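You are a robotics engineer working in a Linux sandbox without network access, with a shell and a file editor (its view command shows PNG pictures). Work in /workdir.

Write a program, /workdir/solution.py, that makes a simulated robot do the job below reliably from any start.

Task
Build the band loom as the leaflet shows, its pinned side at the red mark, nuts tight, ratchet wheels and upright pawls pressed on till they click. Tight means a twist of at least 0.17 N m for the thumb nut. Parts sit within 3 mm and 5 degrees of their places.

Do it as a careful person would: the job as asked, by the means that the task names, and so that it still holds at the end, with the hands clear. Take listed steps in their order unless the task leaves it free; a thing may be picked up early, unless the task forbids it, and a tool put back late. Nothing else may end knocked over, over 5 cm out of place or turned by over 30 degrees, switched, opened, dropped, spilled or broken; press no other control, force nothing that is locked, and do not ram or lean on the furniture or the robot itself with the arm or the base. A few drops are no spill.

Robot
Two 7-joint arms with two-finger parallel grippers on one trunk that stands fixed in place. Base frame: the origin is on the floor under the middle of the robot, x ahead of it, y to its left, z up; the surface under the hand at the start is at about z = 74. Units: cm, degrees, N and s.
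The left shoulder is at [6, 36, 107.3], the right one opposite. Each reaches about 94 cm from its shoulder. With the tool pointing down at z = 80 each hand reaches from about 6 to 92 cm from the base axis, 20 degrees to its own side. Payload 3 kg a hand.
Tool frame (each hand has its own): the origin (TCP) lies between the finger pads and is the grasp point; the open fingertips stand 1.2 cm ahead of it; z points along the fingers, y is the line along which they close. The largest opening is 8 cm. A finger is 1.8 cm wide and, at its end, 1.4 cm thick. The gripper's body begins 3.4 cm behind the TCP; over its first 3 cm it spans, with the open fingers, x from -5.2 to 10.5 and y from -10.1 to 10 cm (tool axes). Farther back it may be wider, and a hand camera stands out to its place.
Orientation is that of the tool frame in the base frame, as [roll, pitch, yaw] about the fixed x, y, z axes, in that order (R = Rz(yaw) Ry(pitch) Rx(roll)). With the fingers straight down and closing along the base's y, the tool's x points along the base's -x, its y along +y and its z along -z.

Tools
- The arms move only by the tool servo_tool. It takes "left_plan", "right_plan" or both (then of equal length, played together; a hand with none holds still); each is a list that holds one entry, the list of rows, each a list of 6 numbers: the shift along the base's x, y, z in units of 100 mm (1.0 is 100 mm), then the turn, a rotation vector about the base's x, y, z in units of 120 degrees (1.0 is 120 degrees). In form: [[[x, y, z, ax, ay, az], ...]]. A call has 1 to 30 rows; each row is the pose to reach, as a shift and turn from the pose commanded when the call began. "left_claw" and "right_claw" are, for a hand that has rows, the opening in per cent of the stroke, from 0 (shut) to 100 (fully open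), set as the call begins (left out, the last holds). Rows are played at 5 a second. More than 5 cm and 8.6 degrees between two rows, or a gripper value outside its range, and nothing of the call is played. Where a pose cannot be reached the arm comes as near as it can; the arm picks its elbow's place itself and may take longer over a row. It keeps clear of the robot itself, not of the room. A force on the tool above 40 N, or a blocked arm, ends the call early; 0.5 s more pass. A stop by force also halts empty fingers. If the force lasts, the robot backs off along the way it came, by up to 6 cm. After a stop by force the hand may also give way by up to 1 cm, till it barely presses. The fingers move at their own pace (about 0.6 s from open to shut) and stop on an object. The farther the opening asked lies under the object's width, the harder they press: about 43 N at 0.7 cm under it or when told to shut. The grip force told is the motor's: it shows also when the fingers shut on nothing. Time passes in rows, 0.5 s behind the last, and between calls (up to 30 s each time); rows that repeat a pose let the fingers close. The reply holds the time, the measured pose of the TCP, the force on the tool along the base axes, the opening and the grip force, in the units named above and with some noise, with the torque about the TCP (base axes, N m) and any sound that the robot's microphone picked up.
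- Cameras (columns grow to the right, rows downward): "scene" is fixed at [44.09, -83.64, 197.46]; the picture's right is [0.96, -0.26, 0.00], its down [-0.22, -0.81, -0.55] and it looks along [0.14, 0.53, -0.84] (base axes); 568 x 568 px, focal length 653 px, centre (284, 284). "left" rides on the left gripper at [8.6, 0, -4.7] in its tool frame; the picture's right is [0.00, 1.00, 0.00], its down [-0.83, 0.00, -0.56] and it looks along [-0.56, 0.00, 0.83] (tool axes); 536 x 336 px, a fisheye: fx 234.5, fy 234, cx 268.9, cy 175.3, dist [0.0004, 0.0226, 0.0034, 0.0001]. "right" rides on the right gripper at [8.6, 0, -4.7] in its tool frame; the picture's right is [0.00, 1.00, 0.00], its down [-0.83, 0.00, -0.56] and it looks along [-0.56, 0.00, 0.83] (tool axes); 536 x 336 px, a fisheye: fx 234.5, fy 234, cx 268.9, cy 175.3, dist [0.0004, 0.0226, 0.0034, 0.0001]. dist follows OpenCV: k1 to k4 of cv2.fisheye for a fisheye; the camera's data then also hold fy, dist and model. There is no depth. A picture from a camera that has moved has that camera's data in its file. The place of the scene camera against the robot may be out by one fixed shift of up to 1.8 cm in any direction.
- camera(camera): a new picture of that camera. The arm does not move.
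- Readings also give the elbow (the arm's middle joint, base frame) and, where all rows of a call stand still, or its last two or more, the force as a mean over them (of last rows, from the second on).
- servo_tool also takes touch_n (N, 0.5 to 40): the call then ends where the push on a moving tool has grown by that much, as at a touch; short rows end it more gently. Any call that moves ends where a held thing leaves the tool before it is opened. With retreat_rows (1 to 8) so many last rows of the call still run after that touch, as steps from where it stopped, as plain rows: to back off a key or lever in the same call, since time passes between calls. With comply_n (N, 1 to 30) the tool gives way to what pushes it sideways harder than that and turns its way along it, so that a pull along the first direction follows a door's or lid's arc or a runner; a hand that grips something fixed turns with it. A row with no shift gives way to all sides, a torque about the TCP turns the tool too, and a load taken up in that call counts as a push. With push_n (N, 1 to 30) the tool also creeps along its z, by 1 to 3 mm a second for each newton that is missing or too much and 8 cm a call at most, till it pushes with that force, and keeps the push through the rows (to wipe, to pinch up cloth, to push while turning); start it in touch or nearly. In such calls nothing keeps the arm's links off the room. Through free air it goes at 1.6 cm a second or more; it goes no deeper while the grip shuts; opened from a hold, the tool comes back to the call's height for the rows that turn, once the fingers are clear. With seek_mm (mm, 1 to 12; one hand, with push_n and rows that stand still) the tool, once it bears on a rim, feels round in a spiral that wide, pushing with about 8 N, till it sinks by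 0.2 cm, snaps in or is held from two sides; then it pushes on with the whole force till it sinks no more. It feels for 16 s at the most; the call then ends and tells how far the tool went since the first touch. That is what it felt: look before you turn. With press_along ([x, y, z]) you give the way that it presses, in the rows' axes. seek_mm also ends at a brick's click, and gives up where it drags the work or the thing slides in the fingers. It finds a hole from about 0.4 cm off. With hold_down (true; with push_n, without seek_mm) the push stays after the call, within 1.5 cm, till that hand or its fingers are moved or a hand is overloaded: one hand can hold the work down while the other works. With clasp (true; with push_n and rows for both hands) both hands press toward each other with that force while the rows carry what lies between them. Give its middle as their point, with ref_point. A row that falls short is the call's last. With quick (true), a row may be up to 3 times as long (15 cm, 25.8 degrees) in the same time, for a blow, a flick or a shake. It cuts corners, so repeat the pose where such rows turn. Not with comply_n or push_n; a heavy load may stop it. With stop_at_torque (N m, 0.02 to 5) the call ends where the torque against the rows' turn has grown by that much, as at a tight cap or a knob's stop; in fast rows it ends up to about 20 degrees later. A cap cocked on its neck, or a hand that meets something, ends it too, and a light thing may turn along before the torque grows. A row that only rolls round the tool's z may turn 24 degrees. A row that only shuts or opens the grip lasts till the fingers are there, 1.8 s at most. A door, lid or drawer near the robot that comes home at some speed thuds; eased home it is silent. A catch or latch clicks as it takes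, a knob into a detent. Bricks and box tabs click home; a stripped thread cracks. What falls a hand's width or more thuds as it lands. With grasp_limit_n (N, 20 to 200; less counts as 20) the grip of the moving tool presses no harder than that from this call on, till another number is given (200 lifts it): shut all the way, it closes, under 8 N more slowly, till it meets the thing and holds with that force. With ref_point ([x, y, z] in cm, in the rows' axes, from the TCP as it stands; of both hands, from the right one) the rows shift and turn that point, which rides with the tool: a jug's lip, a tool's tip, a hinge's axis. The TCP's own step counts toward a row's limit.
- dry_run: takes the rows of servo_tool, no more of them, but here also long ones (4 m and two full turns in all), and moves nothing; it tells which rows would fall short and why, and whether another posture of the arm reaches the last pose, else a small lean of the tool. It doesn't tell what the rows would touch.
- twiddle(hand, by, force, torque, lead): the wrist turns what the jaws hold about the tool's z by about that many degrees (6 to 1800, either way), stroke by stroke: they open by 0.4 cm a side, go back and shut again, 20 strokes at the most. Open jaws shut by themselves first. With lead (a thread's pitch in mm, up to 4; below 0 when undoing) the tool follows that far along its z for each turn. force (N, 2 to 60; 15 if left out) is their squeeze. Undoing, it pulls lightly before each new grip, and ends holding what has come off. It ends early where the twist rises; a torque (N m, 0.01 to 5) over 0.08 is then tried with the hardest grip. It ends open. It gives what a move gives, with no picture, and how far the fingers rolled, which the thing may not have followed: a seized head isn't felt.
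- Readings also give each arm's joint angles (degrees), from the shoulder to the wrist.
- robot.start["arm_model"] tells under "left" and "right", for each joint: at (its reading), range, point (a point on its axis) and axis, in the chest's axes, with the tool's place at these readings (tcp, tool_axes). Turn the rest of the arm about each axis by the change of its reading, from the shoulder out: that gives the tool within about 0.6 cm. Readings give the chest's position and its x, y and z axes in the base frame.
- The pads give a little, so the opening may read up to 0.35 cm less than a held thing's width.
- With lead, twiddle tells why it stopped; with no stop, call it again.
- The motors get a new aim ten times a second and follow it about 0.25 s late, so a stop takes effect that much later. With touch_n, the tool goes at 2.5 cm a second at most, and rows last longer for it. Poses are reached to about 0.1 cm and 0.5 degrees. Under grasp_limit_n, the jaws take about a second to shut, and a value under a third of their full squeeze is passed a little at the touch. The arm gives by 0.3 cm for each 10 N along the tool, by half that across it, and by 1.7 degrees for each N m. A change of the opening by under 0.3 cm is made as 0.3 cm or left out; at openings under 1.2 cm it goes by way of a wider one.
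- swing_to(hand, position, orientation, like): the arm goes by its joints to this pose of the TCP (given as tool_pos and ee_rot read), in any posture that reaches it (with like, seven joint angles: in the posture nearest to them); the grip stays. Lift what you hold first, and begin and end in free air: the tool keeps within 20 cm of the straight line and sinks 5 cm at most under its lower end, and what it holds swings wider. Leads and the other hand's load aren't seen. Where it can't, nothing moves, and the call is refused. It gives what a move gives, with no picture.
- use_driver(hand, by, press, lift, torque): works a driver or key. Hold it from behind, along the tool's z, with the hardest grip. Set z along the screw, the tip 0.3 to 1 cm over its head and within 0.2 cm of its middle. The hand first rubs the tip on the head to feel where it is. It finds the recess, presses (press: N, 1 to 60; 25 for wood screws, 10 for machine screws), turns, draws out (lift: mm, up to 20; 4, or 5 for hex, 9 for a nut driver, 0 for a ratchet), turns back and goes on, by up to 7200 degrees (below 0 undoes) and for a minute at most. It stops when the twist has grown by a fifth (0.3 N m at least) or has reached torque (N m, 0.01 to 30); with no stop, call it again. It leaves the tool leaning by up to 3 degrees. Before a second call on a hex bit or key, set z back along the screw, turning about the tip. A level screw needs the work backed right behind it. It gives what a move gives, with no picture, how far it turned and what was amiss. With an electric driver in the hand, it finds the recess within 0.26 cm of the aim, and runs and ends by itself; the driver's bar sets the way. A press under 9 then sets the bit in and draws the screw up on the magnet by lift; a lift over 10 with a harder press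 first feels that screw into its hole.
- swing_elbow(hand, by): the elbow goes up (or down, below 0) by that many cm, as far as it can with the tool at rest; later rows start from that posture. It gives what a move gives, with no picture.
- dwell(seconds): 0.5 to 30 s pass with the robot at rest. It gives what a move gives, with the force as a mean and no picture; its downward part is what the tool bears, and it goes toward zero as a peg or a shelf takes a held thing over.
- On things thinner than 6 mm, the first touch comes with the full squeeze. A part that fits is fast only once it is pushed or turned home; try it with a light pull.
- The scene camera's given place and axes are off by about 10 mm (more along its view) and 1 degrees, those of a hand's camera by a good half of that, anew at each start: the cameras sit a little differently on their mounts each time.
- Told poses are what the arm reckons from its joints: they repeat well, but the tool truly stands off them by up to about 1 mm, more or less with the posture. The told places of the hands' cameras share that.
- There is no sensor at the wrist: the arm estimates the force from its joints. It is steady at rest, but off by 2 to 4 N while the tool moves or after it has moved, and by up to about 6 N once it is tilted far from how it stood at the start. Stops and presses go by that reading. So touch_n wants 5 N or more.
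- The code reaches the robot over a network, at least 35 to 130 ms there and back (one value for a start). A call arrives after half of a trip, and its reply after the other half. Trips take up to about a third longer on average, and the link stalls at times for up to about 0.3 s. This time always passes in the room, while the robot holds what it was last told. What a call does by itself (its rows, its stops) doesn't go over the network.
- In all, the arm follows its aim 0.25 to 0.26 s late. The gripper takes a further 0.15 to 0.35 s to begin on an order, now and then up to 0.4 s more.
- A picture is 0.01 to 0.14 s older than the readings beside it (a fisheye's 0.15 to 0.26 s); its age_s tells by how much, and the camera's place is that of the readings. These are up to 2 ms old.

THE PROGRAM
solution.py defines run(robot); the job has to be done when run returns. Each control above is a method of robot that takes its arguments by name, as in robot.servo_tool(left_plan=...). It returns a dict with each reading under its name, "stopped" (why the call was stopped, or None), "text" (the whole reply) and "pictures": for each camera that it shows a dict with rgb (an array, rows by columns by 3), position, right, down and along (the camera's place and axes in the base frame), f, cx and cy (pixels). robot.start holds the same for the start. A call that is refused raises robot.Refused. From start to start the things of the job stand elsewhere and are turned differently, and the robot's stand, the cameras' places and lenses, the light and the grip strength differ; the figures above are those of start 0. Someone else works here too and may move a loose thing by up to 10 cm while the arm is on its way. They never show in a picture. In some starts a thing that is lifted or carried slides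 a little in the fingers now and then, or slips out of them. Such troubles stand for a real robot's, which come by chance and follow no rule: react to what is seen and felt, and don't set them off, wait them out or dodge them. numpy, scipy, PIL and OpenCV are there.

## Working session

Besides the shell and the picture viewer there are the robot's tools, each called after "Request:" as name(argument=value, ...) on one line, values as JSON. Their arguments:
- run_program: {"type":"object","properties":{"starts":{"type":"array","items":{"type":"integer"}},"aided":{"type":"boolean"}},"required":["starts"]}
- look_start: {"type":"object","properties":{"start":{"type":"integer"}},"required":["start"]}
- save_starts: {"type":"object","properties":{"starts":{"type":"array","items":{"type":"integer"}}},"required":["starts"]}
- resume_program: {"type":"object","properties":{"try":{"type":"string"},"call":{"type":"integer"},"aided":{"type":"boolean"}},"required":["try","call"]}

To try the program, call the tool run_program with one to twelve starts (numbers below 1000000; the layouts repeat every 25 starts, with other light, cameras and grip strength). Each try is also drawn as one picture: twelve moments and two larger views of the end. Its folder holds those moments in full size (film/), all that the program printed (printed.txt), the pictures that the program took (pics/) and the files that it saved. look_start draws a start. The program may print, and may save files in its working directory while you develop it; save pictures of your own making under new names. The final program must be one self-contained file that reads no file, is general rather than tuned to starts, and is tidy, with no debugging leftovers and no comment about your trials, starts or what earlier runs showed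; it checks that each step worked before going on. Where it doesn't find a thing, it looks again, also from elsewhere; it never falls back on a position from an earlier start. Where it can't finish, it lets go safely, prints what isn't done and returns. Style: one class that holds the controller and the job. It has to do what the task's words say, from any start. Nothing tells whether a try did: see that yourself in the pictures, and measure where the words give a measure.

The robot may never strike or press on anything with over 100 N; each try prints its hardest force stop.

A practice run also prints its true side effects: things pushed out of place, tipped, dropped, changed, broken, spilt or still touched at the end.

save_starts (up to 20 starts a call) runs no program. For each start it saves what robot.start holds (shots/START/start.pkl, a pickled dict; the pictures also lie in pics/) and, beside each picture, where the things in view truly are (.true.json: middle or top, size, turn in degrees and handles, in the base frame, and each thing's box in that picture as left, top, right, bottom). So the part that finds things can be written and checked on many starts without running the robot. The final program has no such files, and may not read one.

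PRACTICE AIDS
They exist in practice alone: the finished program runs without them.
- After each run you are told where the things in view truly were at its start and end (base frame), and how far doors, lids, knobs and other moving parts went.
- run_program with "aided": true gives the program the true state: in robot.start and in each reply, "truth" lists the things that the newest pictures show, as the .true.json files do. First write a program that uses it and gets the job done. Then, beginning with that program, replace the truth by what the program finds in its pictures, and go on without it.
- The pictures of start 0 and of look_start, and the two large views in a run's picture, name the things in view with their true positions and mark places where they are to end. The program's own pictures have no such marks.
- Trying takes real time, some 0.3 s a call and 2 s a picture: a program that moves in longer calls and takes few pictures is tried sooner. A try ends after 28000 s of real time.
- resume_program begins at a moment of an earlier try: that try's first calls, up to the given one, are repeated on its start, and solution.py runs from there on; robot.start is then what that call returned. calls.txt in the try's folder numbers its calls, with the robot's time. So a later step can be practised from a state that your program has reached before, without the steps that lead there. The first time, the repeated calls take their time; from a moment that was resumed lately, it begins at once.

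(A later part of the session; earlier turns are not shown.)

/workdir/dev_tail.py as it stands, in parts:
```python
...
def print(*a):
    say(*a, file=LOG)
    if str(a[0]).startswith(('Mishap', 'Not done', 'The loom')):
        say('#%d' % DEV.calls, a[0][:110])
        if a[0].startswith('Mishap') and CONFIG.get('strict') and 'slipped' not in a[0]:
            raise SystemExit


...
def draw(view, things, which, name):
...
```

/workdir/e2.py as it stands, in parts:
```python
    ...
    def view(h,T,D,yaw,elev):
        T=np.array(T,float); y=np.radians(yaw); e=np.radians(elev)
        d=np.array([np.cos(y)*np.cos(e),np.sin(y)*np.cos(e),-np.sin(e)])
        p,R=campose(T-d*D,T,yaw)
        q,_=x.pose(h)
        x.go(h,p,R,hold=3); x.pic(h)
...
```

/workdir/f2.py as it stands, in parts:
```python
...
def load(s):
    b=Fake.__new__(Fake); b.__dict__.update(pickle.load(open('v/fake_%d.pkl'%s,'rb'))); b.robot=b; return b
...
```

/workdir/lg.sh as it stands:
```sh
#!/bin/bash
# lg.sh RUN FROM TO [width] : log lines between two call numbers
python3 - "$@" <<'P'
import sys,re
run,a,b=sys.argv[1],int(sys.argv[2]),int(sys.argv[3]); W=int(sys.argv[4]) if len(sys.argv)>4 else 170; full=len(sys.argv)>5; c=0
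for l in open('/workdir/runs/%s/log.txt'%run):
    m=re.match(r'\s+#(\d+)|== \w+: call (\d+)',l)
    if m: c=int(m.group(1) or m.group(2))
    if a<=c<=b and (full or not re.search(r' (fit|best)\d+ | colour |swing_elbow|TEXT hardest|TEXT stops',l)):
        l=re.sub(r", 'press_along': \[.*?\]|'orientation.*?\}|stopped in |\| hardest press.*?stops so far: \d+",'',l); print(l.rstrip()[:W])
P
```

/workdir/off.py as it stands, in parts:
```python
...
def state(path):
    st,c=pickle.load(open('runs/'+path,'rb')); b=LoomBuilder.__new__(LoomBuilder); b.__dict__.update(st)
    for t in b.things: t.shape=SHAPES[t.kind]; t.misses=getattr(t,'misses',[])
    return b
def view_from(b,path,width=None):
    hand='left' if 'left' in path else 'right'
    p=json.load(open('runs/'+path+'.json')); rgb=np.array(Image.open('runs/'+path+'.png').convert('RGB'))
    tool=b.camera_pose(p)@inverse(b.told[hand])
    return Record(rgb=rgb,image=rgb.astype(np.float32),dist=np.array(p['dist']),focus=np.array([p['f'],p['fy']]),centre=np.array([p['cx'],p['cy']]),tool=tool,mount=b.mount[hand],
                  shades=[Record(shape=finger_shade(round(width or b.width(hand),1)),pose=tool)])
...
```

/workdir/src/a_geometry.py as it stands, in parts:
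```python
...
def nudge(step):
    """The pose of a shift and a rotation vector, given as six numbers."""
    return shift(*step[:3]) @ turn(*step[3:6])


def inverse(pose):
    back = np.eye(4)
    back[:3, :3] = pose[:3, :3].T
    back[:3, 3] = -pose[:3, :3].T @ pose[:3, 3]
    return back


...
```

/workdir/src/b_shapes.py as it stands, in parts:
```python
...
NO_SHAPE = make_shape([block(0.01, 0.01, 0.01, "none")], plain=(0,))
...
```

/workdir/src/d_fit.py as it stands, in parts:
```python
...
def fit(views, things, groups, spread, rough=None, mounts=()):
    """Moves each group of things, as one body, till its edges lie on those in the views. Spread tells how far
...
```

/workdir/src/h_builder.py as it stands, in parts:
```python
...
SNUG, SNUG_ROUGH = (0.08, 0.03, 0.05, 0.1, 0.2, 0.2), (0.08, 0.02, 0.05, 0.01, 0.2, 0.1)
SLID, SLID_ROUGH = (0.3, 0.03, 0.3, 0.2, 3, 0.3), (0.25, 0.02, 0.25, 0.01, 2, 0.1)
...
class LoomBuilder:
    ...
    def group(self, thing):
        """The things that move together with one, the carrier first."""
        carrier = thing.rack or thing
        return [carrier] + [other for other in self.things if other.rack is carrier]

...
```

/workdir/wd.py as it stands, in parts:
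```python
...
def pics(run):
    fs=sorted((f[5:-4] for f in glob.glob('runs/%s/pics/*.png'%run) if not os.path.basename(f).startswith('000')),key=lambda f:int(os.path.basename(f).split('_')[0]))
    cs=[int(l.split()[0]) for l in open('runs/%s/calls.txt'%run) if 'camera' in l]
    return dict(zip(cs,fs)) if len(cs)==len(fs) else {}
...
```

```bash
cd /workdir && ./lg.sh 038_start107 275 400 170 full | grep -v "swing_elbow\|TEXT" | head -90
```

```text
   #275 closed True w1.27 grip 36 q[10, 44, -23, 105, 28, 37, -30]
   #281 fit55 (roller) share 0.60 n54 step [0.0, 0.03, -0.04, 0.0, 0.51, 0.08]
   #281 best56 of 25 (roller) share 0.63 n56 step [0.01, -0.01, 0.0, 0.01, 0.56, 0.14]
   #281 held roller [0.0, 0.03, -0.04, 0.0, 0.51, 0.08]
   #281 fit57 base share 0.83 n556 step [-0.05, -0.08, 0.1, 0.02, 0.01, 0.02]
   #282 lined up in 1: miss [0.013, -0.017, -0.008, 0.207, 0.07, 0.01]
   seated roller off [-0.06, 0.03, 0.03, 0.27, -0.21, -0.11]
   #287 fit58 base share 0.85 n662 step [-0.01, 0.0, 0.03, 0.03, -0.02, -0.04]
   #287 fit59 roller share 0.76 n83 step [-0.07, -0.0, 0.16, -0.27, -0.03, -0.26]
   #287 sits roller True
== 06: call 287 t=572 cpu=80
   step set in roller
   pick roller right at [67.6, -45.0, 77.8] z[0.0, -0.0, -1.0] w1.4 cost 0.5 -> [59.7, -14.8, 84.1]
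   #291 best60 of 1 (cradle) share 0.69 n579 step [0.01, 0.01, -0.01, -0.01, -0.03, 0.07]
   #291 colour roller 0.93 n350
   #294 closed True w1.27 grip 36 q[7, 40, -15, 109, 18, 33, -20]
   #298 fit61 (roller) share 0.57 n52 step [0.12, 0.01, 0.06, -0.0, -0.02, 0.11]
   #298 best62 of 25 (roller) share 0.70 n53 step [-0.12, 0.0, 0.51, -0.01, 12.04, 0.08]
   #298 best63 of 25 (roller) share 0.70 n53 step [-0.01, 0.0, 0.01, -0.0, 0.03, -0.03]
   #298 held roller [-0.01, 0.01, 0.56, -0.02, 12.02, 0.19] SLID
   #298 fit64 base share 0.87 n618 step [0.04, 0.06, -0.07, 0.0, 0.0, 0.11]
Mishap: the roller has slid in the fingers.
== rec298: call 298 t=597 cpu=84
   #301 fit65 (roller) share 0.54 n41 step [-0.01, -0.0, 0.05, -0.01, -0.18, -0.05]
   #301 best66 of 25 (roller) share 0.66 n57 step [-0.16, 0.01, -0.44, -0.01, -14.62, 0.13]
   #301 best67 of 25 (roller) share 0.65 n57 step [0.0, -0.0, -0.01, 0.01, 0.07, -0.0]
   #301 held roller [-0.17, 0.01, -0.39, -0.03, -14.79, 0.08] SLID
   #303 servo_tool {'touch_n': 6} stop=row 7 (right hand): the force on the tool changed by as muc r p[78.07, -9.28, 75.77] F[-0.7, 1.7, 1.2] w1.24
   FIND PART roller [78.0, -9.0, 74.7] rpy [0.0, -32.0, 0.0]
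   #329 fallen roller share 0.83 from [77.97, -9.33, 74.79] rpy [179.5, 49.6, -0.5] to [77.94, -9.21, 74.76] rpy [0.0, -0.0, 0.8]
   #329 colour roller 0.91 n2124
   FIND AGAIN base
   #333 best68 of 1 (base) share 0.86 n1053 step [-0.02, -0.01, -0.02, 0.01, 0.01, -0.09]
   #333 colour base 0.57 n919
   found base moved [-0.0, -0.0, -0.0, 0.0, 0.0, -0.1]
== 06: call 333 t=671 cpu=95
   step set in roller
   pick roller right at [77.9, -9.2, 75.5] z[-0.0, 0.0, -1.0] w1.4 cost 0.8 -> [59.7, -14.8, 84.0]
   #337 best69 of 1 (roller) share 0.68 n88 step [0.0, -0.14, 0.0, -0.01, 0.0, -0.09]
   #337 colour roller 0.92 n354
   #340 closed True w1.27 grip 35 q[20, 66, 0, 60, 0, 53, -70]
   #344 fit70 (roller) share 0.56 n50 step [-0.25, 0.03, 0.07, -0.0, -0.14, 0.1]
   #344 best71 of 25 (roller) share 0.71 n57 step [0.29, -0.01, 0.45, -0.01, 12.96, -0.08]
   #344 best72 of 25 (roller) share 0.71 n57 step [-0.0, 0.0, 0.0, -0.0, -0.03, 0.01]
   #344 held roller [0.04, 0.03, 0.52, -0.02, 12.82, 0.01] SLID
   #344 fit73 base share 0.87 n615 step [-0.03, 0.01, 0.04, -0.0, 0.01, 0.1]
Mishap: the roller has slid in the fingers.
== rec344: call 344 t=694 cpu=100
   #347 fit74 (roller) share 0.60 n47 step [-0.1, -0.0, 0.12, -0.0, -0.24, 0.1]
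   #347 best75 of 25 (roller) share 0.65 n51 step [-0.05, -0.0, 0.13, 0.03, 0.27, 0.08]
   #347 held roller [-0.1, -0.0, 0.12, -0.0, -0.24, 0.1] SLID
   #349 servo_tool {'touch_n': 6} stop=row 7 (right hand): the force on the tool changed by as muc r p[78.23, -9.1, 76.29] F[-0.3, 0.4, 1.3] w1.27
   FIND PART roller [78.0, -9.0, 74.7] rpy [0.0, -22.0, 0.0]
   #371 fallen roller share 0.85 from [77.79, -8.74, 74.79] rpy [-159.4, -87.7, 156.3] to [77.78, -8.63, 74.78] rpy [0.0, 0.0, -2.6]
   #371 colour roller 0.92 n2124
   FIND AGAIN base
   #375 best76 of 1 (base) share 0.86 n1047 step [-0.0, -0.03, -0.07, -0.03, 0.0, -0.11]
   #375 colour base 0.57 n916
   found base moved [-0.0, -0.0, -0.1, -0.0, 0.0, -0.1]
== 06: call 375 t=764 cpu=112
   step set in roller
   pick roller right at [77.8, -8.6, 75.5] z[0.0, 0.0, -1.0] w1.4 cost 0.8 -> [59.8, -14.8, 83.9]
   #380 best77 of 1 (roller) share 0.66 n86 step [0.01, -0.17, 0.03, 0.01, -0.0, 0.09]
   #380 colour roller 0.93 n354
   #383 closed True w1.24 grip 36 q[20, 66, 0, 60, 0, 53, -66]
   #387 fit78 (roller) share 0.50 n45 step [0.14, 0.03, -0.04, 0.0, -0.26, 0.02]
   #387 best79 of 25 (roller) share 0.69 n55 step [-0.14, 0.01, 0.67, 0.0, 14.31, -0.04]
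   #387 best80 of 25 (roller) share 0.72 n58 step [0.0, 0.01, -0.02, -0.01, -0.29, -0.09]
   #387 held roller [-0.0, 0.04, 0.63, 0.0, 14.05, -0.02] SLID
   #387 fit81 base share 0.88 n628 step [-0.04, 0.03, 0.07, -0.0, 0.02, 0.11]
Mishap: the roller has slid in the fingers.
== rec387: call 387 t=788 cpu=116
   #390 fit82 (roller) share 0.60 n45 step [-0.01, -0.01, 0.09, -0.0, -0.18, 0.02]
   #390 best83 of 25 (roller) share 0.69 n54 step [-0.13, -0.0, -0.14, 0.01, -5.27, 0.14]
   #390 best84 of 25 (roller) share 0.69 n52 step [-0.33, -0.01, 0.09, 0.01, 0.96, 0.09]
   #390 held roller [-0.15, -0.02, -0.04, 0.0, -5.45, 0.16] SLID
   #392 servo_tool {'touch_n': 6} stop=row 7 (right hand): the force on the tool changed by as muc r p[78.25, -9.15, 76.01] F[-0.4, 0.6, 0.3] w1.27
   FIND PART roller [78.0, -9.0, 74.7] rpy [0.0, -22.0, 0.0]
```

```bash
cd /workdir && cat wd.py; ls keep/038_107 | head -5; ls runs/038_start107 | head -30; ls runs/038_start107/pics | wc -l; sed -n 120,260p dev_tail.py
```

```text
from off import *
import glob,re,os
def pics(run):
    fs=sorted((f[5:-4] for f in glob.glob('runs/%s/pics/*.png'%run) if not os.path.basename(f).startswith('000')),key=lambda f:int(os.path.basename(f).split('_')[0]))
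    cs=[int(l.split()[0]) for l in open('runs/%s/calls.txt'%run) if 'camera' in l]
    return dict(zip(cs,fs)) if len(cs)==len(fs) else {}
def held_views(kind,runs):
    out=[]
    for run in runs:
        m=pics(run)
        if not m: print('no pics',run); continue
        b=state(run+'/ck_end.pkl'); z=None
        for l in open('runs/%s/log.txt'%run):
            q=re.match(r'\s+pick %s \w+ at .* z\[(.*?)\]'%kind,l)
            if q: z=eval(q.group(1))
            q=re.match(r'\s+#(\d+) held %s'%kind,l)
            if q: out.append((run,int(q.group(1)),round(np.degrees(np.arccos(min(1,-z[2])))),view_from(b,m[max(c for c in m if c<=int(q.group(1)))],2.35 if kind=='wheel' else 1.72)))
    return out
RUNS=['032_start%d'%s for s in (26,27,29,33,34,35,37,39,48,61)]
if __name__=='__main__':
    D=held_views('wheel',RUNS); print(len(D))
    ims=[cv2.resize(np.clip(v.rgb[175:305,200:340,::-1]*1.6,0,255).astype(np.uint8),None,fx=2,fy=2,interpolation=cv2.INTER_CUBIC) for _,_,_,v in D]
    for im,d in zip(ims,D): cv2.putText(im,'%s %d L%d'%(d[0][-2:],d[1],d[2]),(4,14),0,.5,(0,255,255),1)
    ims+= [ims[0]*0]*(-len(ims)%7)
    cv2.imwrite('v/w3.png',np.vstack([np.hstack(ims[i:i+7]) for i in range(0,len(ims),7)]))
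000_left.json
000_left.png
000_right.json
000_right.png
000_scene.json
calls.txt
ck_00.pkl
ck_01.pkl
ck_02.pkl
ck_03.pkl
ck_04.pkl
ck_05.pkl
ck_06.pkl
ck_07.pkl
ck_08.pkl
ck_09.pkl
ck_10.pkl
ck_11.pkl
ck_12.pkl
ck_13.pkl
ck_14.pkl
ck_15.pkl
ck_16.pkl
ck_17.pkl
ck_18.pkl
ck_19.pkl
ck_20.pkl
ck_21.pkl
ck_22.pkl
ck_23.pkl
ck_24.pkl
ck_25.pkl
ck_26.pkl
ck_27.pkl
ck_28.pkl
310
        state['readings'] = {k: v for k, v in self.readings.items() if k != 'pictures'}
        pickle.dump((state, DEV.calls), open('ck_%s.pkl' % tag, 'wb'))
        print('== %s: call %d t=%.0f cpu=%.0f' % (tag, DEV.calls, self.readings['t'], time.process_time() - DEV.t0))
        if CONFIG.get('until') == tag:
            raise SystemExit

    def survey(self):
        if not self.things:
            super().survey()

    def prepare_site(self):
        if not hasattr(self, 'sited'):
            self.save('site')
            super().prepare_site()
            self.sited = 0

    def assemble(self, action, kind, seat):
        k = [i for i, s in enumerate(STEPS) if s[2] is seat][0]
        if k >= self.sited:
            self.save('%02d' % k)
            print('   step', action, kind)
            super().assemble(action, kind, seat)
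            self.sited = k + 1

    def find_again(self, hand, thing, **k):
        old = thing.pose.copy()
        print('   FIND AGAIN', thing.kind)
        super().find_again(hand, thing, **k)
        print('   found %s moved %s' % (thing.kind, rnd(gap(old, thing.pose), 1)))

    def find_part(self, part):
        print('   FIND PART', part.kind, pose_text(part.pose))
        super().find_part(part)

    def take_over(self, part, plan):
        print('   TAKE OVER', part.kind, pose_text(plan.first.goal))
        super().take_over(part, plan)

    def drag(self, part):
        print('   DRAG', part.kind)
        super().drag(part)

    def recover(self):
        self.save('rec%d' % DEV.calls)
        super().recover()

    def lose(self, hand):
        load = self.load[hand]
        print('   LOST %s at %s from %s' % (load.part.kind, rnd(load.part.pose[:3, 3], 1), rnd(load.origin[:3, 3], 1)))
        super().lose(hand)

    def sits(self, views, part):
        ok = super().sits(views, part)
        print('   #%d sits %s %s' % (DEV.calls, part.kind, ok))
        return ok

    def refit_load(self, hand, views):
        old = self.load[hand].held
        super().refit_load(hand, views)
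        step = gap(np.eye(4), self.load[hand].held @ inverse(old))
        print('   #%d held %s %s%s' % (DEV.calls, self.load[hand].part.kind, rnd(step), ' SLID' if self.load[hand].slid else ''))

    def pick(self, part, plan):
        t = part.pose @ plan.take.hold
        print('   pick %s %s at %s z%s w%.1f cost %.1f -> %s' % (part.kind, plan.take.hand, rnd(t[:3, 3], 1), rnd(t[:3, 2]), plan.take.width, plan.take.cost, rnd(plan.goal[:3, 3], 1)))
        return super().pick(part, plan)

    def close_on(self, part, take):
        ok = super().close_on(part, take)
        print('   #%d closed %s w%.2f grip %.0f q%s' % (DEV.calls, ok, self.width(take.hand), self.readings[take.hand + '_grasp_force'], [int(q) for q in self.readings[take.hand + '_joint angles']]))
        return ok

    def leave_seated(self, hand, seat, *a):
        p = self.load[hand].part
        print('   seated %s off %s' % (p.kind, rnd(gap(np.eye(4), inverse(self.base.pose @ seat) @ p.pose))))
        return super().leave_seated(hand, seat, *a)

    def line_up(self, hand, goal, way):
        n = DEV.calls
        super().line_up(hand, goal, way)
        print('   #%d lined up in %d: miss %s' % (DEV.calls, DEV.calls - n, rnd(gap(self.load[hand].part.pose, goal), 3)))


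def run(robot):
    robot = Counting(robot)
    if CONFIG.get('from'):
        b = Dev.__new__(Dev)
        state, DEV.calls = pickle.load(open('/workdir/runs/' + CONFIG['from'], 'rb'))
        b.__dict__.update(state)
        b.robot = robot
        if 'sited' in CONFIG:
            b.sited = int(CONFIG['sited'])
        if not hasattr(b.table, 'outline'):
            b.table = Record(outline=b.table, clutter=np.zeros((0, 2)))
        for t in b.things:
            t.shape = SHAPES[t.kind]
            t.lost, t.astray = getattr(t, 'lost', False), getattr(t, 'astray', False)
            t.misses = getattr(t, 'misses', [])
        for ld in b.load.values():
            if ld and not hasattr(ld, 'width'):
                ld.width = WIDTH[ld.part.kind] - .1
        b.clicked = False
    else:
        b = Dev(robot)
    try:
        if CONFIG.get('script'):
            exec(open('/workdir/' + CONFIG['script']).read(), globals() | {'b': b})
        else:
            b.build()
        b.save('end')
    except SystemExit:
        pass
    except Exception:
        print('FAILED')
        traceback.print_exc(limit=-6, file=LOG)
        say('FAILED', getattr(b, 'sited', None), traceback.format_exc().strip().split('\n')[-1][:200])
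        b.save('fail')
```

```bash
cd /workdir && cat > t1.py <<'E'
from wd import *
m=pics('038_start107')
ims=[]
for c in (281,298,301,344,387,390):
    f=m[max(k for k in m if k<=c)]
    im=cv2.imread('runs/'+f+'.png')[130:336,140:400]
    im=cv2.resize(im,None,fx=2,fy=2,interpolation=cv2.INTER_CUBIC); cv2.putText(im,str(c),(4,14),0,.5,(0,255,255),1); ims.append(im)
cv2.imwrite('v/r1.png',np.vstack([np.hstack(ims[:3]),np.hstack(ims[3:])]))
E
python3 t1.py; sed -n 1,254p src/b_shapes.py | grep -n -i "roller\|pawl\|def \|wheel" 
```

```text
4:def block(u, v, w, stuff, axis=-1):
10:def around(middle, half):
14:def between(end, cuts):
20:def depth_in(shape, points):
31:def ray_hits(shape, start, way, grow=0.0):
54:def steps(low, high, pitch):
59:def rim(middle, radius, axis, side, pitch, sign=1, arc=(0, 360)):
67:def line(start, end, first, second, pitch):
75:def skin(shape):
89:def make_shape(solids, extra=(), pitch=0.2, plain=()):
122:BOARD_U, BEAM_U, ROLLER_U, PIN_U = 12.2, 9.8, 4.8, 6.8
123:BEAM_W, ROLLER_W, PIN_W = PANEL_TOP - 0.77, PANEL_TOP - 0.55, PANEL_TOP - 4.0
127:def base_shape():
138:def panel_shape(pinned):
140:    notches = {around(s * u, half): depth for s in (-1, 1) for u, half, depth in ((BEAM_U, 0.65, 1.3), (ROLLER_U, 0.5, 0.95))}
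150:def heddle_shape():
161:def beam_shape(radius, bands):
168:def rail_shape():
173:def nut_shape():
178:def wheel_shape():
186:def pawl_shape():
204:def cradle_shape():
212:def make_shapes():
216:            "roller": make_shape([block(0.7, 3.9, 0.7, "orange", 1), block(0.4, 5.5, 0.4, "orange", 1)]),
219:            "wheel": wheel_shape(), "pawl": pawl_shape(), "cradle": cradle_shape(),
229:def hand_shape(width):
245:def finger_shade(width):
```

View /workdir/v/r1.png

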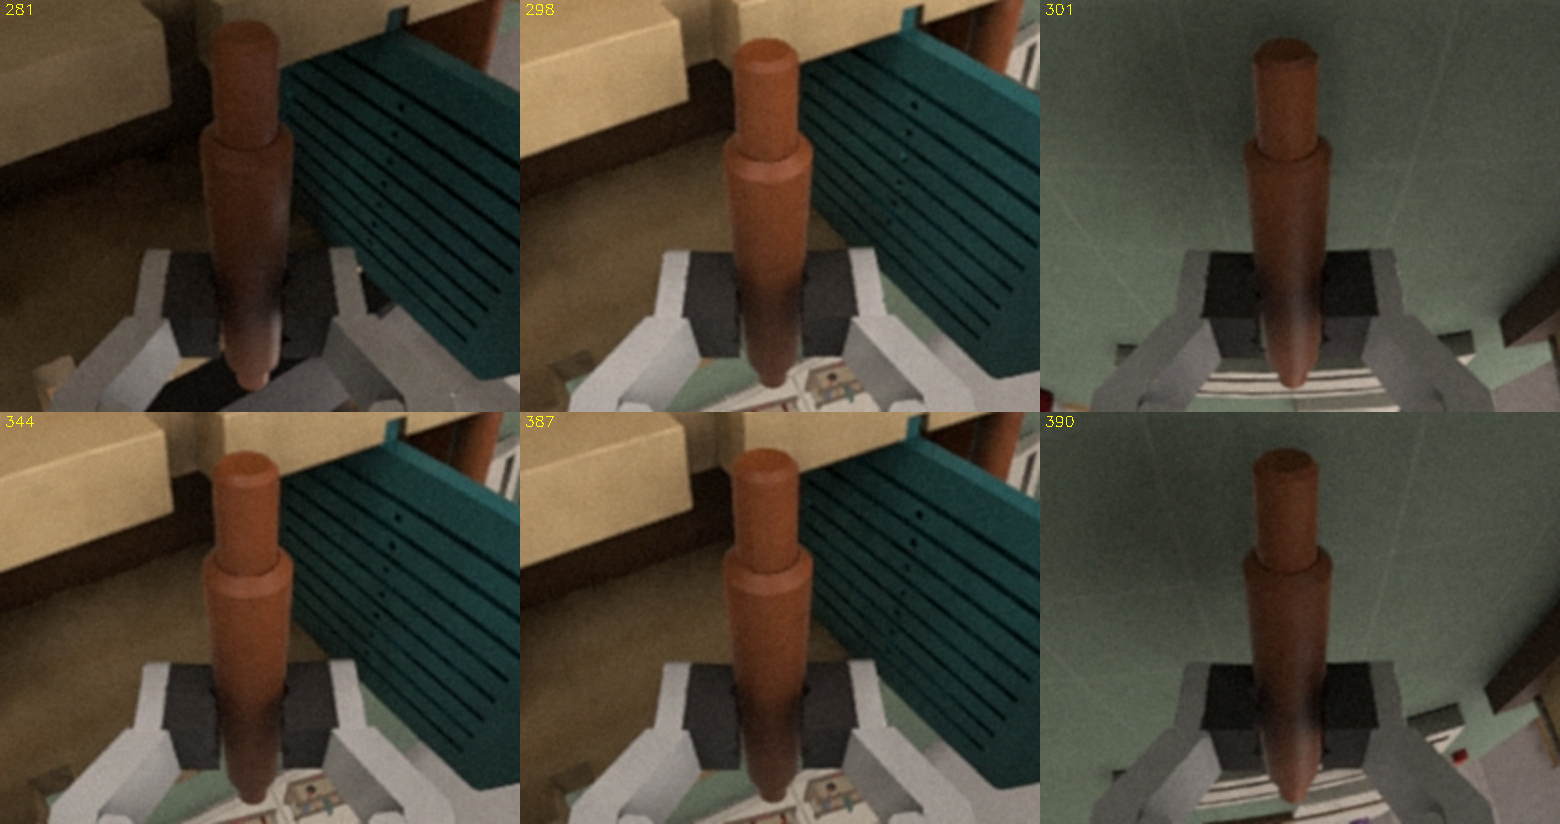

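```bash
cd /workdir && sed -n 155,254p src/b_shapes.py; cat > t1.py <<'E'
from wd import *
m=pics('038_start107')
b=state('038_start107/ck_rec298.pkl')
ld=b.load['right']; part=ld.part
v=view_from(b,m[298])
ims=[draw(v,b.things,[part],None,(200,130,340,336))]
tool=b.tool('right')
part.pose=tool@inverse(nudge(np.array([-0.01, 0.01, 0.56, -0.02, 12.02, 0.19])))@inverse(tool)@part.pose
g=[Record(shape=NO_SHAPE,pose=tool),part]
print(fit([v],b.things,[g],SNUG,SNUG_ROUGH)[0].share)
ims.append(draw(v,b.things,[part],None,(200,130,340,336)))
cv2.imwrite('v/r1.png',np.hstack(ims))
E
python3 t1.py
```

```text
        for side in (-1, 1):
            extra += [line((u, side * 3.85, 8.5), (u, side * 3.85, 13.8), (u, 0, 0), (0, side, 0), 0.2),
                      line((u, side * 3.5, 14.35), (u, side * 1.0, 15.4), (u, 0, 0), (0, side * 0.42, 1), 0.2)]
    return make_shape(solids, extra, plain=(1, 2, 3))


def beam_shape(radius, bands):
    solids = [block(radius, v, radius, stuff, 1) for v, stuff in bands]
    solids += [block(radius - 0.1, 3.9, radius - 0.1, "pale", 1), block(0.5, 5.5, 0.5, "pale", 1),
               block(0.3, (-7.0, -5.5), 0.3, "steel", 1)]
    return make_shape(solids)


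def rail_shape():
    holes = [rim(np.array([u, 0, w]), 0.38, 2, side, 0.15, -1) for u in (-STUD_U, STUD_U) for w, side in ((0, -1), (1.2, 1))]
    return make_shape([block(16.2, 0.75, (0, 1.2), "brown")], holes)


def nut_shape():
    holes = [rim(np.array([0, 0, w]), 0.33, 2, side, 0.12, -1) for w, side in ((0, -1), (1.2, 1))]
    return make_shape([block(1.2, 1.2, (0.3, 1.2), "brass", 2), block(0.7, 0.7, (0, 0.3), "brass", 2)], holes, 0.12)


def wheel_shape():
    corners = [radius * turn(z=middle + angle)[:3, 0] for middle in np.arange(0, 360, 22.5)
               for radius, angle in ((2.15, -10.0), (2.43, -2.7), (2.43, 2.7), (2.15, 10.0))]
    teeth = [line(a + w * UP, b + w * UP, np.cross(b - a, UP), side * UP, 0.15)
             for a, b in zip(corners, corners[1:] + corners[:1]) for w, side in ((0, -1), (0.8, 1))]
    return make_shape([block(2.15, 2.15, (0, 0.8), "black", 2), block(1.16, 1.16, (0.8, 2.3), "black", 2)], teeth, 0.15, plain=(0,))


def pawl_shape():
    wide, narrow, length = 0.9, 0.45, 3.2
    slope = np.degrees(np.arcsin((wide - narrow) / length))
    solids = [block(around(length * s, wide + (narrow - wide) * s), wide + (narrow - wide) * s, (0, 1.2), "red", 2)
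              for s in np.linspace(0, 1, 8)]
    extra = []
    for w, side in ((0, -1), (1.2, 1)):
        extra += [rim(np.array([0, 0, w]), wide, 2, side, 0.12, arc=(90 - slope, 270 + slope)),
                  rim(np.array([length, 0, w]), narrow, 2, side, 0.12, arc=(slope - 90, 90 - slope)),
                  rim(np.array([0, 0, w]), 0.25, 2, side, 0.12, -1)]
        for s in (-1, 1):
            out = np.array([np.sin(np.radians(slope)), s * np.cos(np.radians(slope)), 0])
            extra.append(line((0, 0, w) + wide * out, (length, 0, w) + narrow * out, out, (0, 0, side), 0.12))
    shape = make_shape(solids, extra, 0.12, plain=range(8))
    shape.round = [0, 7]
    return shape


def cradle_shape():
    notches = [around(u, half) for u, half in ((-8.3, 0.73), (-2.3, 0.73), (3.7, 0.56), (8.7, 0.56))]
    solids = [block(10.7, 5.5, (0.2, 0.4), "grey")]
    for v in (around(-ROW, 0.75), around(ROW, 0.75)):
        solids += [block(10.7, v, (0.4, 2.4), "grey")] + [block(u, v, (2.4, 3.4), "grey") for u in between(10.7, notches)]
    return make_shape(solids, pitch=0.3)


def make_shapes():
    stripes = zip(np.linspace(-3, 3, 8), np.linspace(-3, 3, 8)[1:], "red pale red blue red pale red".split())
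    return {"base": base_shape(), "pinned": panel_shape(True), "plain": panel_shape(False),
            "board": make_shape([block(0.4, 4.45, (0, 5), "orange")]), "heddle": heddle_shape(),
            "roller": make_shape([block(0.7, 3.9, 0.7, "orange", 1), block(0.4, 5.5, 0.4, "orange", 1)]),
            "warp": beam_shape(1.9, [((a, b), stuff) for a, b, stuff in stripes]),
            "cloth": beam_shape(1.5, [(3.0, "blue")]), "rail": rail_shape(), "nut": nut_shape(),
            "wheel": wheel_shape(), "pawl": pawl_shape(), "cradle": cradle_shape(),
            "panel rack": make_shape([block(11, 5.5, (0.2, 1.6), "grey")], pitch=0.3),
            "board rack": make_shape([block(6.25, 5.25, (0.2, 2.2), "grey")], pitch=0.3)}


SHAPES = make_shapes()
NO_SHAPE = make_shape([block(0.01, 0.01, 0.01, "none")], plain=(0,))


@lru_cache
def hand_shape(width):
    """The gripper in its tool frame, with the fingers this far apart; the first six solids are the fingers."""
    solids = []
    for side in (-1, 1):
        inner = side * width / 2
        solids += [block(0.9, (inner, inner + side * 1.45), (-0.7, 1.2), "hand"),
                   block(1.0, (inner + side * 0.6, inner + side * 2.2), (-2.0, -0.7), "hand"),
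                   block(1.1, (inner + side * 0.6, inner + side * 2.7), (-3.4, -2.0), "hand")]
    solids += [block(2.0, 10.1, (-4.6, -3.4), "hand"), block(2.5, 10.3, (-6.5, -4.6), "hand"),
               block(3.2, 10.3, (-11.5, -6.5), "hand"), block((-5.3, -2.0), 1.7, (-8.4, -4.3), "hand"),
               block((7.2, 11.2), 1.7, (-8.4, -4.4), "hand"), block((2.5, 7.2), 0.8, (-10.0, -6.5), "hand"),
               block(4.6, (-4.6, 9.6), (-17.0, -11.5), "hand"), block(5.5, 5.5, (-27.0, -17.0), "hand", 2)]
    return make_shape(solids, plain=range(len(solids)))


@lru_cache
def finger_shade(width):
    """What the hand's own camera sees of the hand, with the clear edges of the fingertips."""
    solids, edges = [block(2.2, 10.1, (-6.0, -3.2), "hand")], []
    for side in (-1, 1):
        pad, back, outer = (side * (width / 2 + thick) for thick in (0.0, 0.91, 1.4))
        solids += [block(0.88, (pad, outer), (-0.8, 0.88), "hand"),
                   block(1.1, (pad + side * 0.4, pad + side * 2.7), (-3.4, -0.7), "hand")]
        edges += [line((0.88, y, -0.45), (0.88, y, 0.75), (1, 0, 0), (0, side, 0), 0.12) for y in (back, outer)]
        edges += [line((0.88, pad + side * 0.15, 0.88), (0.88, outer - side * 0.1, 0.88), (1, 0, 0), (0, 0, 1), 0.12)]
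    return make_shape(solids, edges, 0.12, plain=range(len(solids)))
0.5196572739184033
```

View /workdir/v/r1.png

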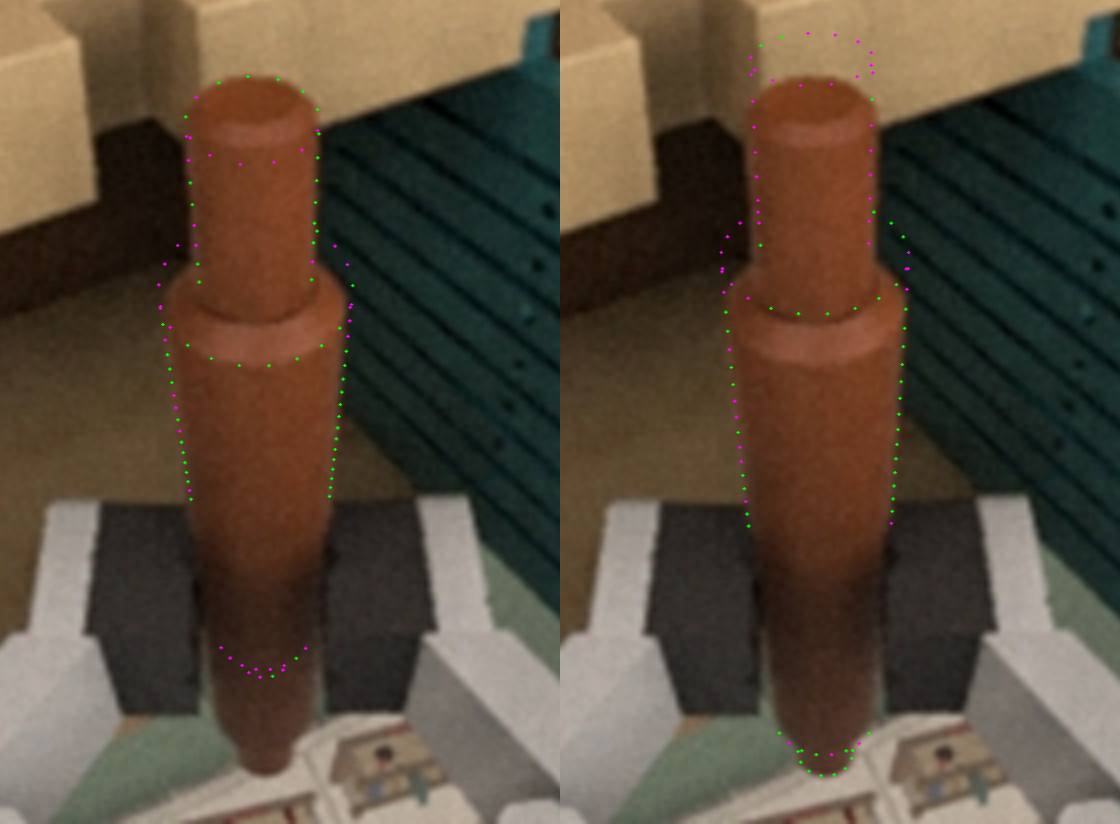

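```bash
cd /workdir && cat > hs.py <<'E'
import re,glob,sys,collections,numpy as np
S=collections.defaultdict(list); L=[]
for f in sorted(sum((glob.glob('runs/%s_start*/log.txt'%r) for r in sys.argv[1:]),[])):
    first=None; last=None
    for l in open(f):
        q=re.match(r'\s+#(\d+) (fit|best)\d+ (?:of \d+ )?\((\w+)\) share ([\d.]+)',l)
        if q:
            if q.group(2)=='fit': first=float(q.group(4)); last=first
            else: last=max(last or 0,float(q.group(4)))
        q=re.match(r'\s+#(\d+) held (\w+) (\[.*?\])( SLID)?',l)
        if q:
            st=np.array(eval(q.group(3))); big=(np.abs(st)>(.45,)*3+(3,)*3).any()
            S[q.group(2)].append((first,last,big))
            if big or last<0.55: L.append('%s #%s %s %.2f %.2f %s'%(f[5:-8],q.group(1),q.group(2),first,last,np.round(st,1).tolist()))
for k,v in S.items():
    v=np.array(v); print(k,len(v),'snug',np.percentile(v[:,0],[0,5,25,50,95]).round(2),'best',np.percentile(v[:,1],[0,5,25,50]).round(2),'big',int(v[:,2].sum()))
print('\n'.join(L))
E
python3 hs.py 038; sed -n 1,121p src/b_shapes.py
```

```text
rail 85 snug [0.56 0.75 0.87 0.91 0.99] best [0.72 0.81 0.89 0.93] big 3
nut 56 snug [0.49 0.83 0.91 0.94 0.98] best [0.78 0.88 0.91 0.94] big 1
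pinned 12 snug [0.89 0.89 0.94 0.96 0.99] best [0.89 0.89 0.94 0.97] big 0
plain 13 snug [0.14 0.27 0.89 0.92 0.99] best [0.74 0.82 0.9  0.96] big 2
board 48 snug [0.59 0.68 0.84 0.9  1.  ] best [0.78 0.83 0.89 0.94] big 4
heddle 16 snug [0.76 0.77 0.86 0.94 0.98] best [0.79 0.84 0.92 0.96] big 3
roller 34 snug [0.49 0.51 0.57 0.6  0.7 ] best [0.61 0.62 0.64 0.67] big 9
warp 15 snug [0.2  0.26 0.5  0.58 0.64] best [0.53 0.57 0.61 0.63] big 2
cloth 12 snug [0.43 0.45 0.59 0.6  0.66] best [0.59 0.59 0.6  0.63] big 0
wheel 29 snug [0.4  0.51 0.66 0.71 0.81] best [0.43 0.58 0.68 0.72] big 3
pawl 22 snug [0.32 0.32 0.38 0.64 0.95] best [0.57 0.79 0.87 0.9 ] big 9
038_start100 #944 pawl 0.33 0.90 [0.1, -0.0, -0.1, 0.0, -0.3, 5.9]
038_start101 #199 heddle 0.76 0.97 [-0.2, -0.0, 1.2, 0.0, 1.3, -0.1]
038_start101 #227 roller 0.51 0.63 [-0.3, -0.0, -0.1, -0.0, -5.0, -0.2]
038_start101 #356 rail 0.56 0.95 [0.7, 0.0, 0.5, 0.0, -5.2, 0.1]
038_start101 #1006 pawl 0.32 0.87 [0.3, -0.1, -0.0, 0.2, -0.3, 16.1]
038_start103 #805 wheel 0.51 0.54 [-0.1, 0.0, -0.0, -0.0, 0.1, -0.8]
038_start105 #206 board 0.64 0.78 [0.2, 0.1, 0.5, 0.1, -0.4, -0.1]
038_start106 #119 plain 0.35 0.99 [0.0, 0.0, 1.4, -0.0, -0.2, 0.0]
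038_start106 #830 wheel 0.82 0.82 [-0.0, -0.0, -0.0, 0.0, 0.2, 3.9]
038_start107 #298 roller 0.57 0.70 [-0.0, 0.0, 0.6, -0.0, 12.0, 0.2]
038_start107 #301 roller 0.54 0.66 [-0.2, 0.0, -0.4, -0.0, -14.8, 0.1]
038_start107 #344 roller 0.56 0.71 [0.0, 0.0, 0.5, -0.0, 12.8, 0.0]
038_start107 #387 roller 0.50 0.72 [-0.0, 0.0, 0.6, 0.0, 14.0, -0.0]
038_start107 #390 roller 0.60 0.69 [-0.2, -0.0, -0.0, 0.0, -5.4, 0.2]
038_start107 #435 roller 0.49 0.69 [0.1, -0.0, 0.8, -0.0, 9.6, 0.1]
038_start107 #1057 pawl 0.40 0.92 [0.1, 0.1, -0.0, -0.1, -0.9, -4.6]
038_start107 #1095 pawl 0.38 0.88 [0.0, 0.2, -0.1, -0.0, -0.4, -11.4]
038_start116 #125 board 0.69 0.94 [0.3, -0.0, 0.6, 0.1, 13.0, 0.5]
038_start116 #174 board 0.90 0.99 [-0.3, 0.0, 1.1, 0.2, -0.8, 0.2]
038_start116 #210 heddle 0.84 0.95 [0.2, 0.0, -0.5, 0.1, 0.0, 0.4]
038_start116 #226 heddle 0.78 0.93 [0.0, -0.0, -0.1, -0.0, -5.0, -0.1]
038_start116 #325 roller 0.60 0.71 [0.3, 0.0, 0.2, -0.0, 8.8, -0.2]
038_start116 #440 rail 0.71 0.93 [-0.8, 0.0, 0.2, -0.0, -3.1, 0.0]
038_start116 #490 nut 0.49 0.97 [-0.2, 0.0, 0.7, -0.0, 0.6, -0.0]
038_start116 #957 pawl 0.32 0.79 [0.1, 0.1, -0.0, -0.3, 0.2, -7.2]
038_start116 #996 pawl 0.33 0.81 [-0.0, 0.1, -0.0, 0.1, 0.0, -4.8]
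038_start117 #926 pawl 0.43 0.91 [0.1, 0.0, -0.1, -0.0, 0.1, -5.3]
038_start118 #248 board 0.59 0.99 [-0.1, 0.0, 0.6, 0.0, -0.4, 0.1]
038_start118 #312 roller 0.57 0.66 [0.2, -0.0, 0.4, -0.0, 11.6, 0.1]
038_start118 #926 wheel 0.66 0.69 [0.2, 0.0, -0.1, -2.4, -0.4, -7.7]
038_start119 #352 warp 0.29 0.63 [-0.1, -0.0, -0.1, -0.0, 10.0, -0.5]
038_start119 #361 warp 0.20 0.53 [-0.1, 0.0, -0.1, 0.1, 9.9, 0.5]
038_start119 #968 pawl 0.42 0.91 [0.1, 0.1, -0.1, 0.0, 0.2, -3.3]
038_start120 #119 plain 0.14 0.88 [0.5, 0.0, 0.9, 0.1, 4.3, 0.1]
038_start120 #412 rail 0.70 0.86 [0.5, 0.0, 0.1, -0.0, 1.1, -0.3]
038_start121 #797 wheel 0.40 0.43 [0.2, 0.0, -0.2, -0.2, -0.1, -0.7]
038_start121 #803 wheel 0.64 0.65 [0.3, 0.0, -0.1, -3.0, -0.0, -9.4]
038_start121 #844 pawl 0.32 0.89 [0.0, 0.0, -0.1, 0.2, 0.0, -5.8]

# ---------------------------------------------------------------- shapes

def block(u, v, w, stuff, axis=-1):
    """A box or, with an axis, the cylinder that fills it. A single number is a half width."""
    spans = [(-s, s) if np.isscalar(s) else sorted(s) for s in (u, v, w)]
    return np.array([s[0] for s in spans]), np.array([s[1] for s in spans]), axis, stuff


def around(middle, half):
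    return middle - half, middle + half


def between(end, cuts):
    """The stretches of -end .. end that lie between the cuts."""
    marks = [-end] + [m for cut in sorted(cuts) for m in cut] + [end]
    return list(zip(marks[::2], marks[1::2]))


def depth_in(shape, points):
    """How far points lie outside each solid of a shape (below 0: inside); points by solids."""
    off = np.ascontiguousarray(points.T)[:, None, :] - shape.middle.T[:, :, None]
    out = np.abs(off) - shape.half.T[:, :, None]
    for k in np.flatnonzero(shape.axis >= 0):
        a, b = (shape.axis[k] + 1) % 3, (shape.axis[k] + 2) % 3
        out[a, k] = np.hypot(off[a, k], off[b, k]) - shape.half[k, a]
        out[b, k] = -9.0
    return (np.sqrt((np.maximum(out, 0) ** 2).sum(0)) + np.minimum(out.max(0), 0)).T


def ray_hits(shape, start, way, grow=0.0):
    """Where rays enter each solid of a shape, in lengths of their way (inf: a miss); rays by solids."""
    way = np.where(np.abs(way) < 1e-9, 1e-9, way)
    half = shape.half + grow
    near = np.empty((len(way), len(half)))
    far = np.empty_like(near)
    for a in range(3):
        centre = (shape.middle[:, a] - start[..., a, None]) / way[:, a, None]
        width = half[:, a] / np.abs(way[:, a, None])
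        near = centre - width if a == 0 else np.maximum(near, centre - width)
        far = centre + width if a == 0 else np.minimum(far, centre + width)
    for k in np.flatnonzero(shape.axis >= 0):
        ab = [(shape.axis[k] + 1) % 3, (shape.axis[k] + 2) % 3]
        flat, off = way[:, ab], shape.middle[k, ab] - start[..., ab]
        square = (flat ** 2).sum(1)
        centre = (flat * off).sum(1) / square
        room = half[k, ab[0]] ** 2 - (off ** 2).sum(-1) + centre ** 2 * square
        width = np.sqrt(np.maximum(room, 0) / square)
        near[:, k] = np.where(room > 0, np.maximum(near[:, k], centre - width), np.inf)
        far[:, k] = np.minimum(far[:, k], centre + width)
    return np.where((near < far) & (far > 0), near, np.inf)


def steps(low, high, pitch):
    count = max(1, int(round((high - low) / pitch)))
    return low + (np.arange(count) + 0.5) * (high - low) / count


def rim(middle, radius, axis, side, pitch, sign=1, arc=(0, 360)):
    """Edge samples round a circle: point, tangent and the outward normals of the two faces that meet there."""
    a, b, c = np.eye(3)[[(axis + 1) % 3, (axis + 2) % 3, axis]]
    angle = steps(*np.radians(arc), min(pitch / radius, 0.5))[:, None]
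    out = np.cos(angle) * a + np.sin(angle) * b
    return np.stack([middle + radius * out, np.cross(c, out), sign * out, np.tile(side * c, (len(out), 1))], 1)


def line(start, end, first, second, pitch):
    """Edge samples along a straight edge, in the form that rim gives."""
    start, end = np.array(start, float), np.array(end, float)
    share = steps(0, 1, pitch / np.linalg.norm(end - start))[:, None]
    rest = [np.tile(unit(v), (len(share), 1)) for v in (end - start, first, second)]
    return np.stack([start + share * (end - start)] + rest, 1)


def skin(shape):
    """Points spread over the faces of a shape's solids, for collision checks."""
    found = []
    for middle, half, axis in zip(shape.middle, shape.half, shape.axis):
        marks = [np.linspace(-1, 1, int(2 * h / 0.9) + 2 + 2 * (axis not in (-1, a))) for a, h in enumerate(half)]
        points = np.stack(np.meshgrid(*marks), -1).reshape(-1, 3)
        points = points[np.abs(points).max(1) == 1]
        if axis >= 0:
            flat = points * (np.arange(3) != axis)
            points += flat * (np.abs(flat).max(1) / np.maximum(np.linalg.norm(flat, axis=1), 1e-9) - 1)[:, None]
        found.append(middle + points * half)
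    return np.concatenate(found)


def make_shape(solids, extra=(), pitch=0.2, plain=()):
    """Joins solids to a shape and samples its edges. Solids listed in plain only fill space."""
    low, high, axis, stuff = (np.array(column) for column in zip(*solids))
    shape = Record(middle=(low + high) / 2, half=(high - low) / 2, axis=axis, stuff=stuff, pitch=pitch,
                   low=low.min(0), high=high.max(0))
    shape.round = [k for k in np.flatnonzero(axis >= 0) if k not in plain]
    edges = list(extra)
    for k in set(range(len(solids))) - set(plain):
        if axis[k] >= 0:
            found = [rim(shape.middle[k] + side * shape.half[k] * np.eye(3)[axis[k]],
                         shape.half[k, (axis[k] + 1) % 3], axis[k], side, pitch) for side in (-1, 1)]
        else:
            found = []
            for a in range(3):
                along, b, c = np.eye(3)[[a, (a + 1) % 3, (a + 2) % 3]]
                for first, second in ((b, c), (b, -c), (-b, c), (-b, -c)):
                    corner = shape.middle[k] + shape.half[k] * (first + second)
                    found.append(line(corner - shape.half[k] * along, corner + shape.half[k] * along,
                                      first, second, pitch))
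        found = np.concatenate(found)
        covered = sum(depth_in(shape, found[:, 0] + 0.004 * (i * found[:, 2] + j * found[:, 3])).min(1) < 0
                      for i, j in ((1, 1), (1, -1), (-1, 1)))
        edges.append(found[covered == 0])
    shape.edges = np.concatenate(edges) if edges else np.zeros((0, 4, 3))
    shape.skin = skin(shape)
    volumes = shape.half.prod(1)
    shape.centre = volumes @ shape.middle / volumes.sum()
    return shape


SLAB, ROW, STUD_U, STUD_TOP = 2.0, 4.75, 15.0, 13.0
PANEL_TOP = SLAB + 8.5
RAIL_TOP = PANEL_TOP + 1.2
```

```bash
cd /workdir && ls runs/038_start100/*.pkl | head -3; ls runs/038_start100 | grep -c fit_; for s in 100 101 103 105 106 107 116 117 118 119 120 121; do echo -n "$s:$(ls runs/038_start$s/pics 2>/dev/null| wc -l) "; done; cat > hv.py <<'E'
"""Held views of a kind with the nominal hold, from the logs."""
from wd import *
def held(kind,runs):
    out=[]
    for run in runs:
        m=pics(run)
        if not m: continue
        b=state(run+'/ck_end.pkl'); w=None; fresh=False
        for l in open('runs/%s/log.txt'%run):
            q=re.match(r'\s+pick %s \w+ at (\[.*?\]) z(\[.*?\])'%kind,l)
            if q: z=eval(q.group(2)); at=eval(q.group(1))
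            q=re.match(r'\s+#\d+ closed True w([\d.]+)',l)
            if q: w=float(q.group(1))
            q=re.match(r'\s+#(\d+) held %s'%kind,l)
            if q: out.append(Record(run=run,call=int(q.group(1)),z=z,at=at,view=view_from(b,m[max(c for c in m if c<=int(q.group(1)))],w)))
    return out
R38=['038_start%d'%s for s in (100,101,103,105,106,107,116,117,118,119,120,121)]
if __name__=='__main__':
    ims=[]
    for kind in ('roller','warp','cloth'):
        D=held(kind,R38); print(kind,len(D),[(d.run[-3:],d.call,d.z[2]) for d in D])
        ims.append(np.hstack([cv2.resize(np.clip(d.view.rgb[90:336,190:350,::-1]*1.3,0,255).astype(np.uint8),None,fx=2,fy=2,interpolation=cv2.INTER_CUBIC) for d in D[::len(D)//5][:5]]))
    cv2.imwrite('v/r1.png',np.vstack(ims))
E
python3 hv.py
```

```text
runs/038_start100/ck_00.pkl
runs/038_start100/ck_01.pkl
runs/038_start100/ck_02.pkl
0
100:250 101:286 103:220 105:224 106:266 107:310 116:266 117:242 118:436 119:272 120:478 121:228 roller 34 [('100', 239, -1.0), ('100', 256, -1.0), ('101', 221, -1.0), ('101', 227, -1.0), ('101', 274, -1.0), ('101', 291, -1.0), ('103', 229, -1.0), ('103', 247, -1.0), ('105', 248, -1.0), ('105', 266, -1.0), ('106', 335, -1.0), ('106', 353, -1.0), ('107', 281, -1.0), ('107', 298, -1.0), ('107', 301, -1.0), ('107', 344, -1.0), ('107', 347, -1.0), ('107', 387, -1.0), ('107', 390, -1.0), ('107', 435, -1.0), ('116', 303, -1.0), ('116', 325, -1.0), ('117', 246, -1.0), ('117', 266, -1.0), ('118', 291, -1.0), ('118', 312, -1.0), ('118', 315, -1.0), ('118', 359, -0.98), ('119', 311, -1.0), ('119', 328, -1.0), ('120', 298, -1.0), ('120', 316, -1.0), ('121', 223, -1.0), ('121', 240, -1.0)]
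warp 15 [('100', 272, -1.0), ('101', 310, -0.92), ('103', 263, -1.0), ('105', 283, -1.0), ('106', 371, -1.0), ('107', 452, -0.98), ('116', 343, -1.0), ('117', 285, -0.92), ('117', 300, -1.0), ('118', 377, -1.0), ('119', 344, -1.0), ('119', 352, -1.0), ('119', 361, -1.0), ('120', 333, -1.0), ('121', 256, -1.0)]
cloth 12 [('100', 289, -1.0), ('101', 329, -1.0), ('103', 282, -1.0), ('105', 299, -1.0), ('106', 388, -1.0), ('107', 469, -1.0), ('116', 360, -1.0), ('117', 321, -1.0), ('118', 393, -1.0), ('119', 377, -1.0), ('120', 349, -1.0), ('121', 275, -1.0)]
```

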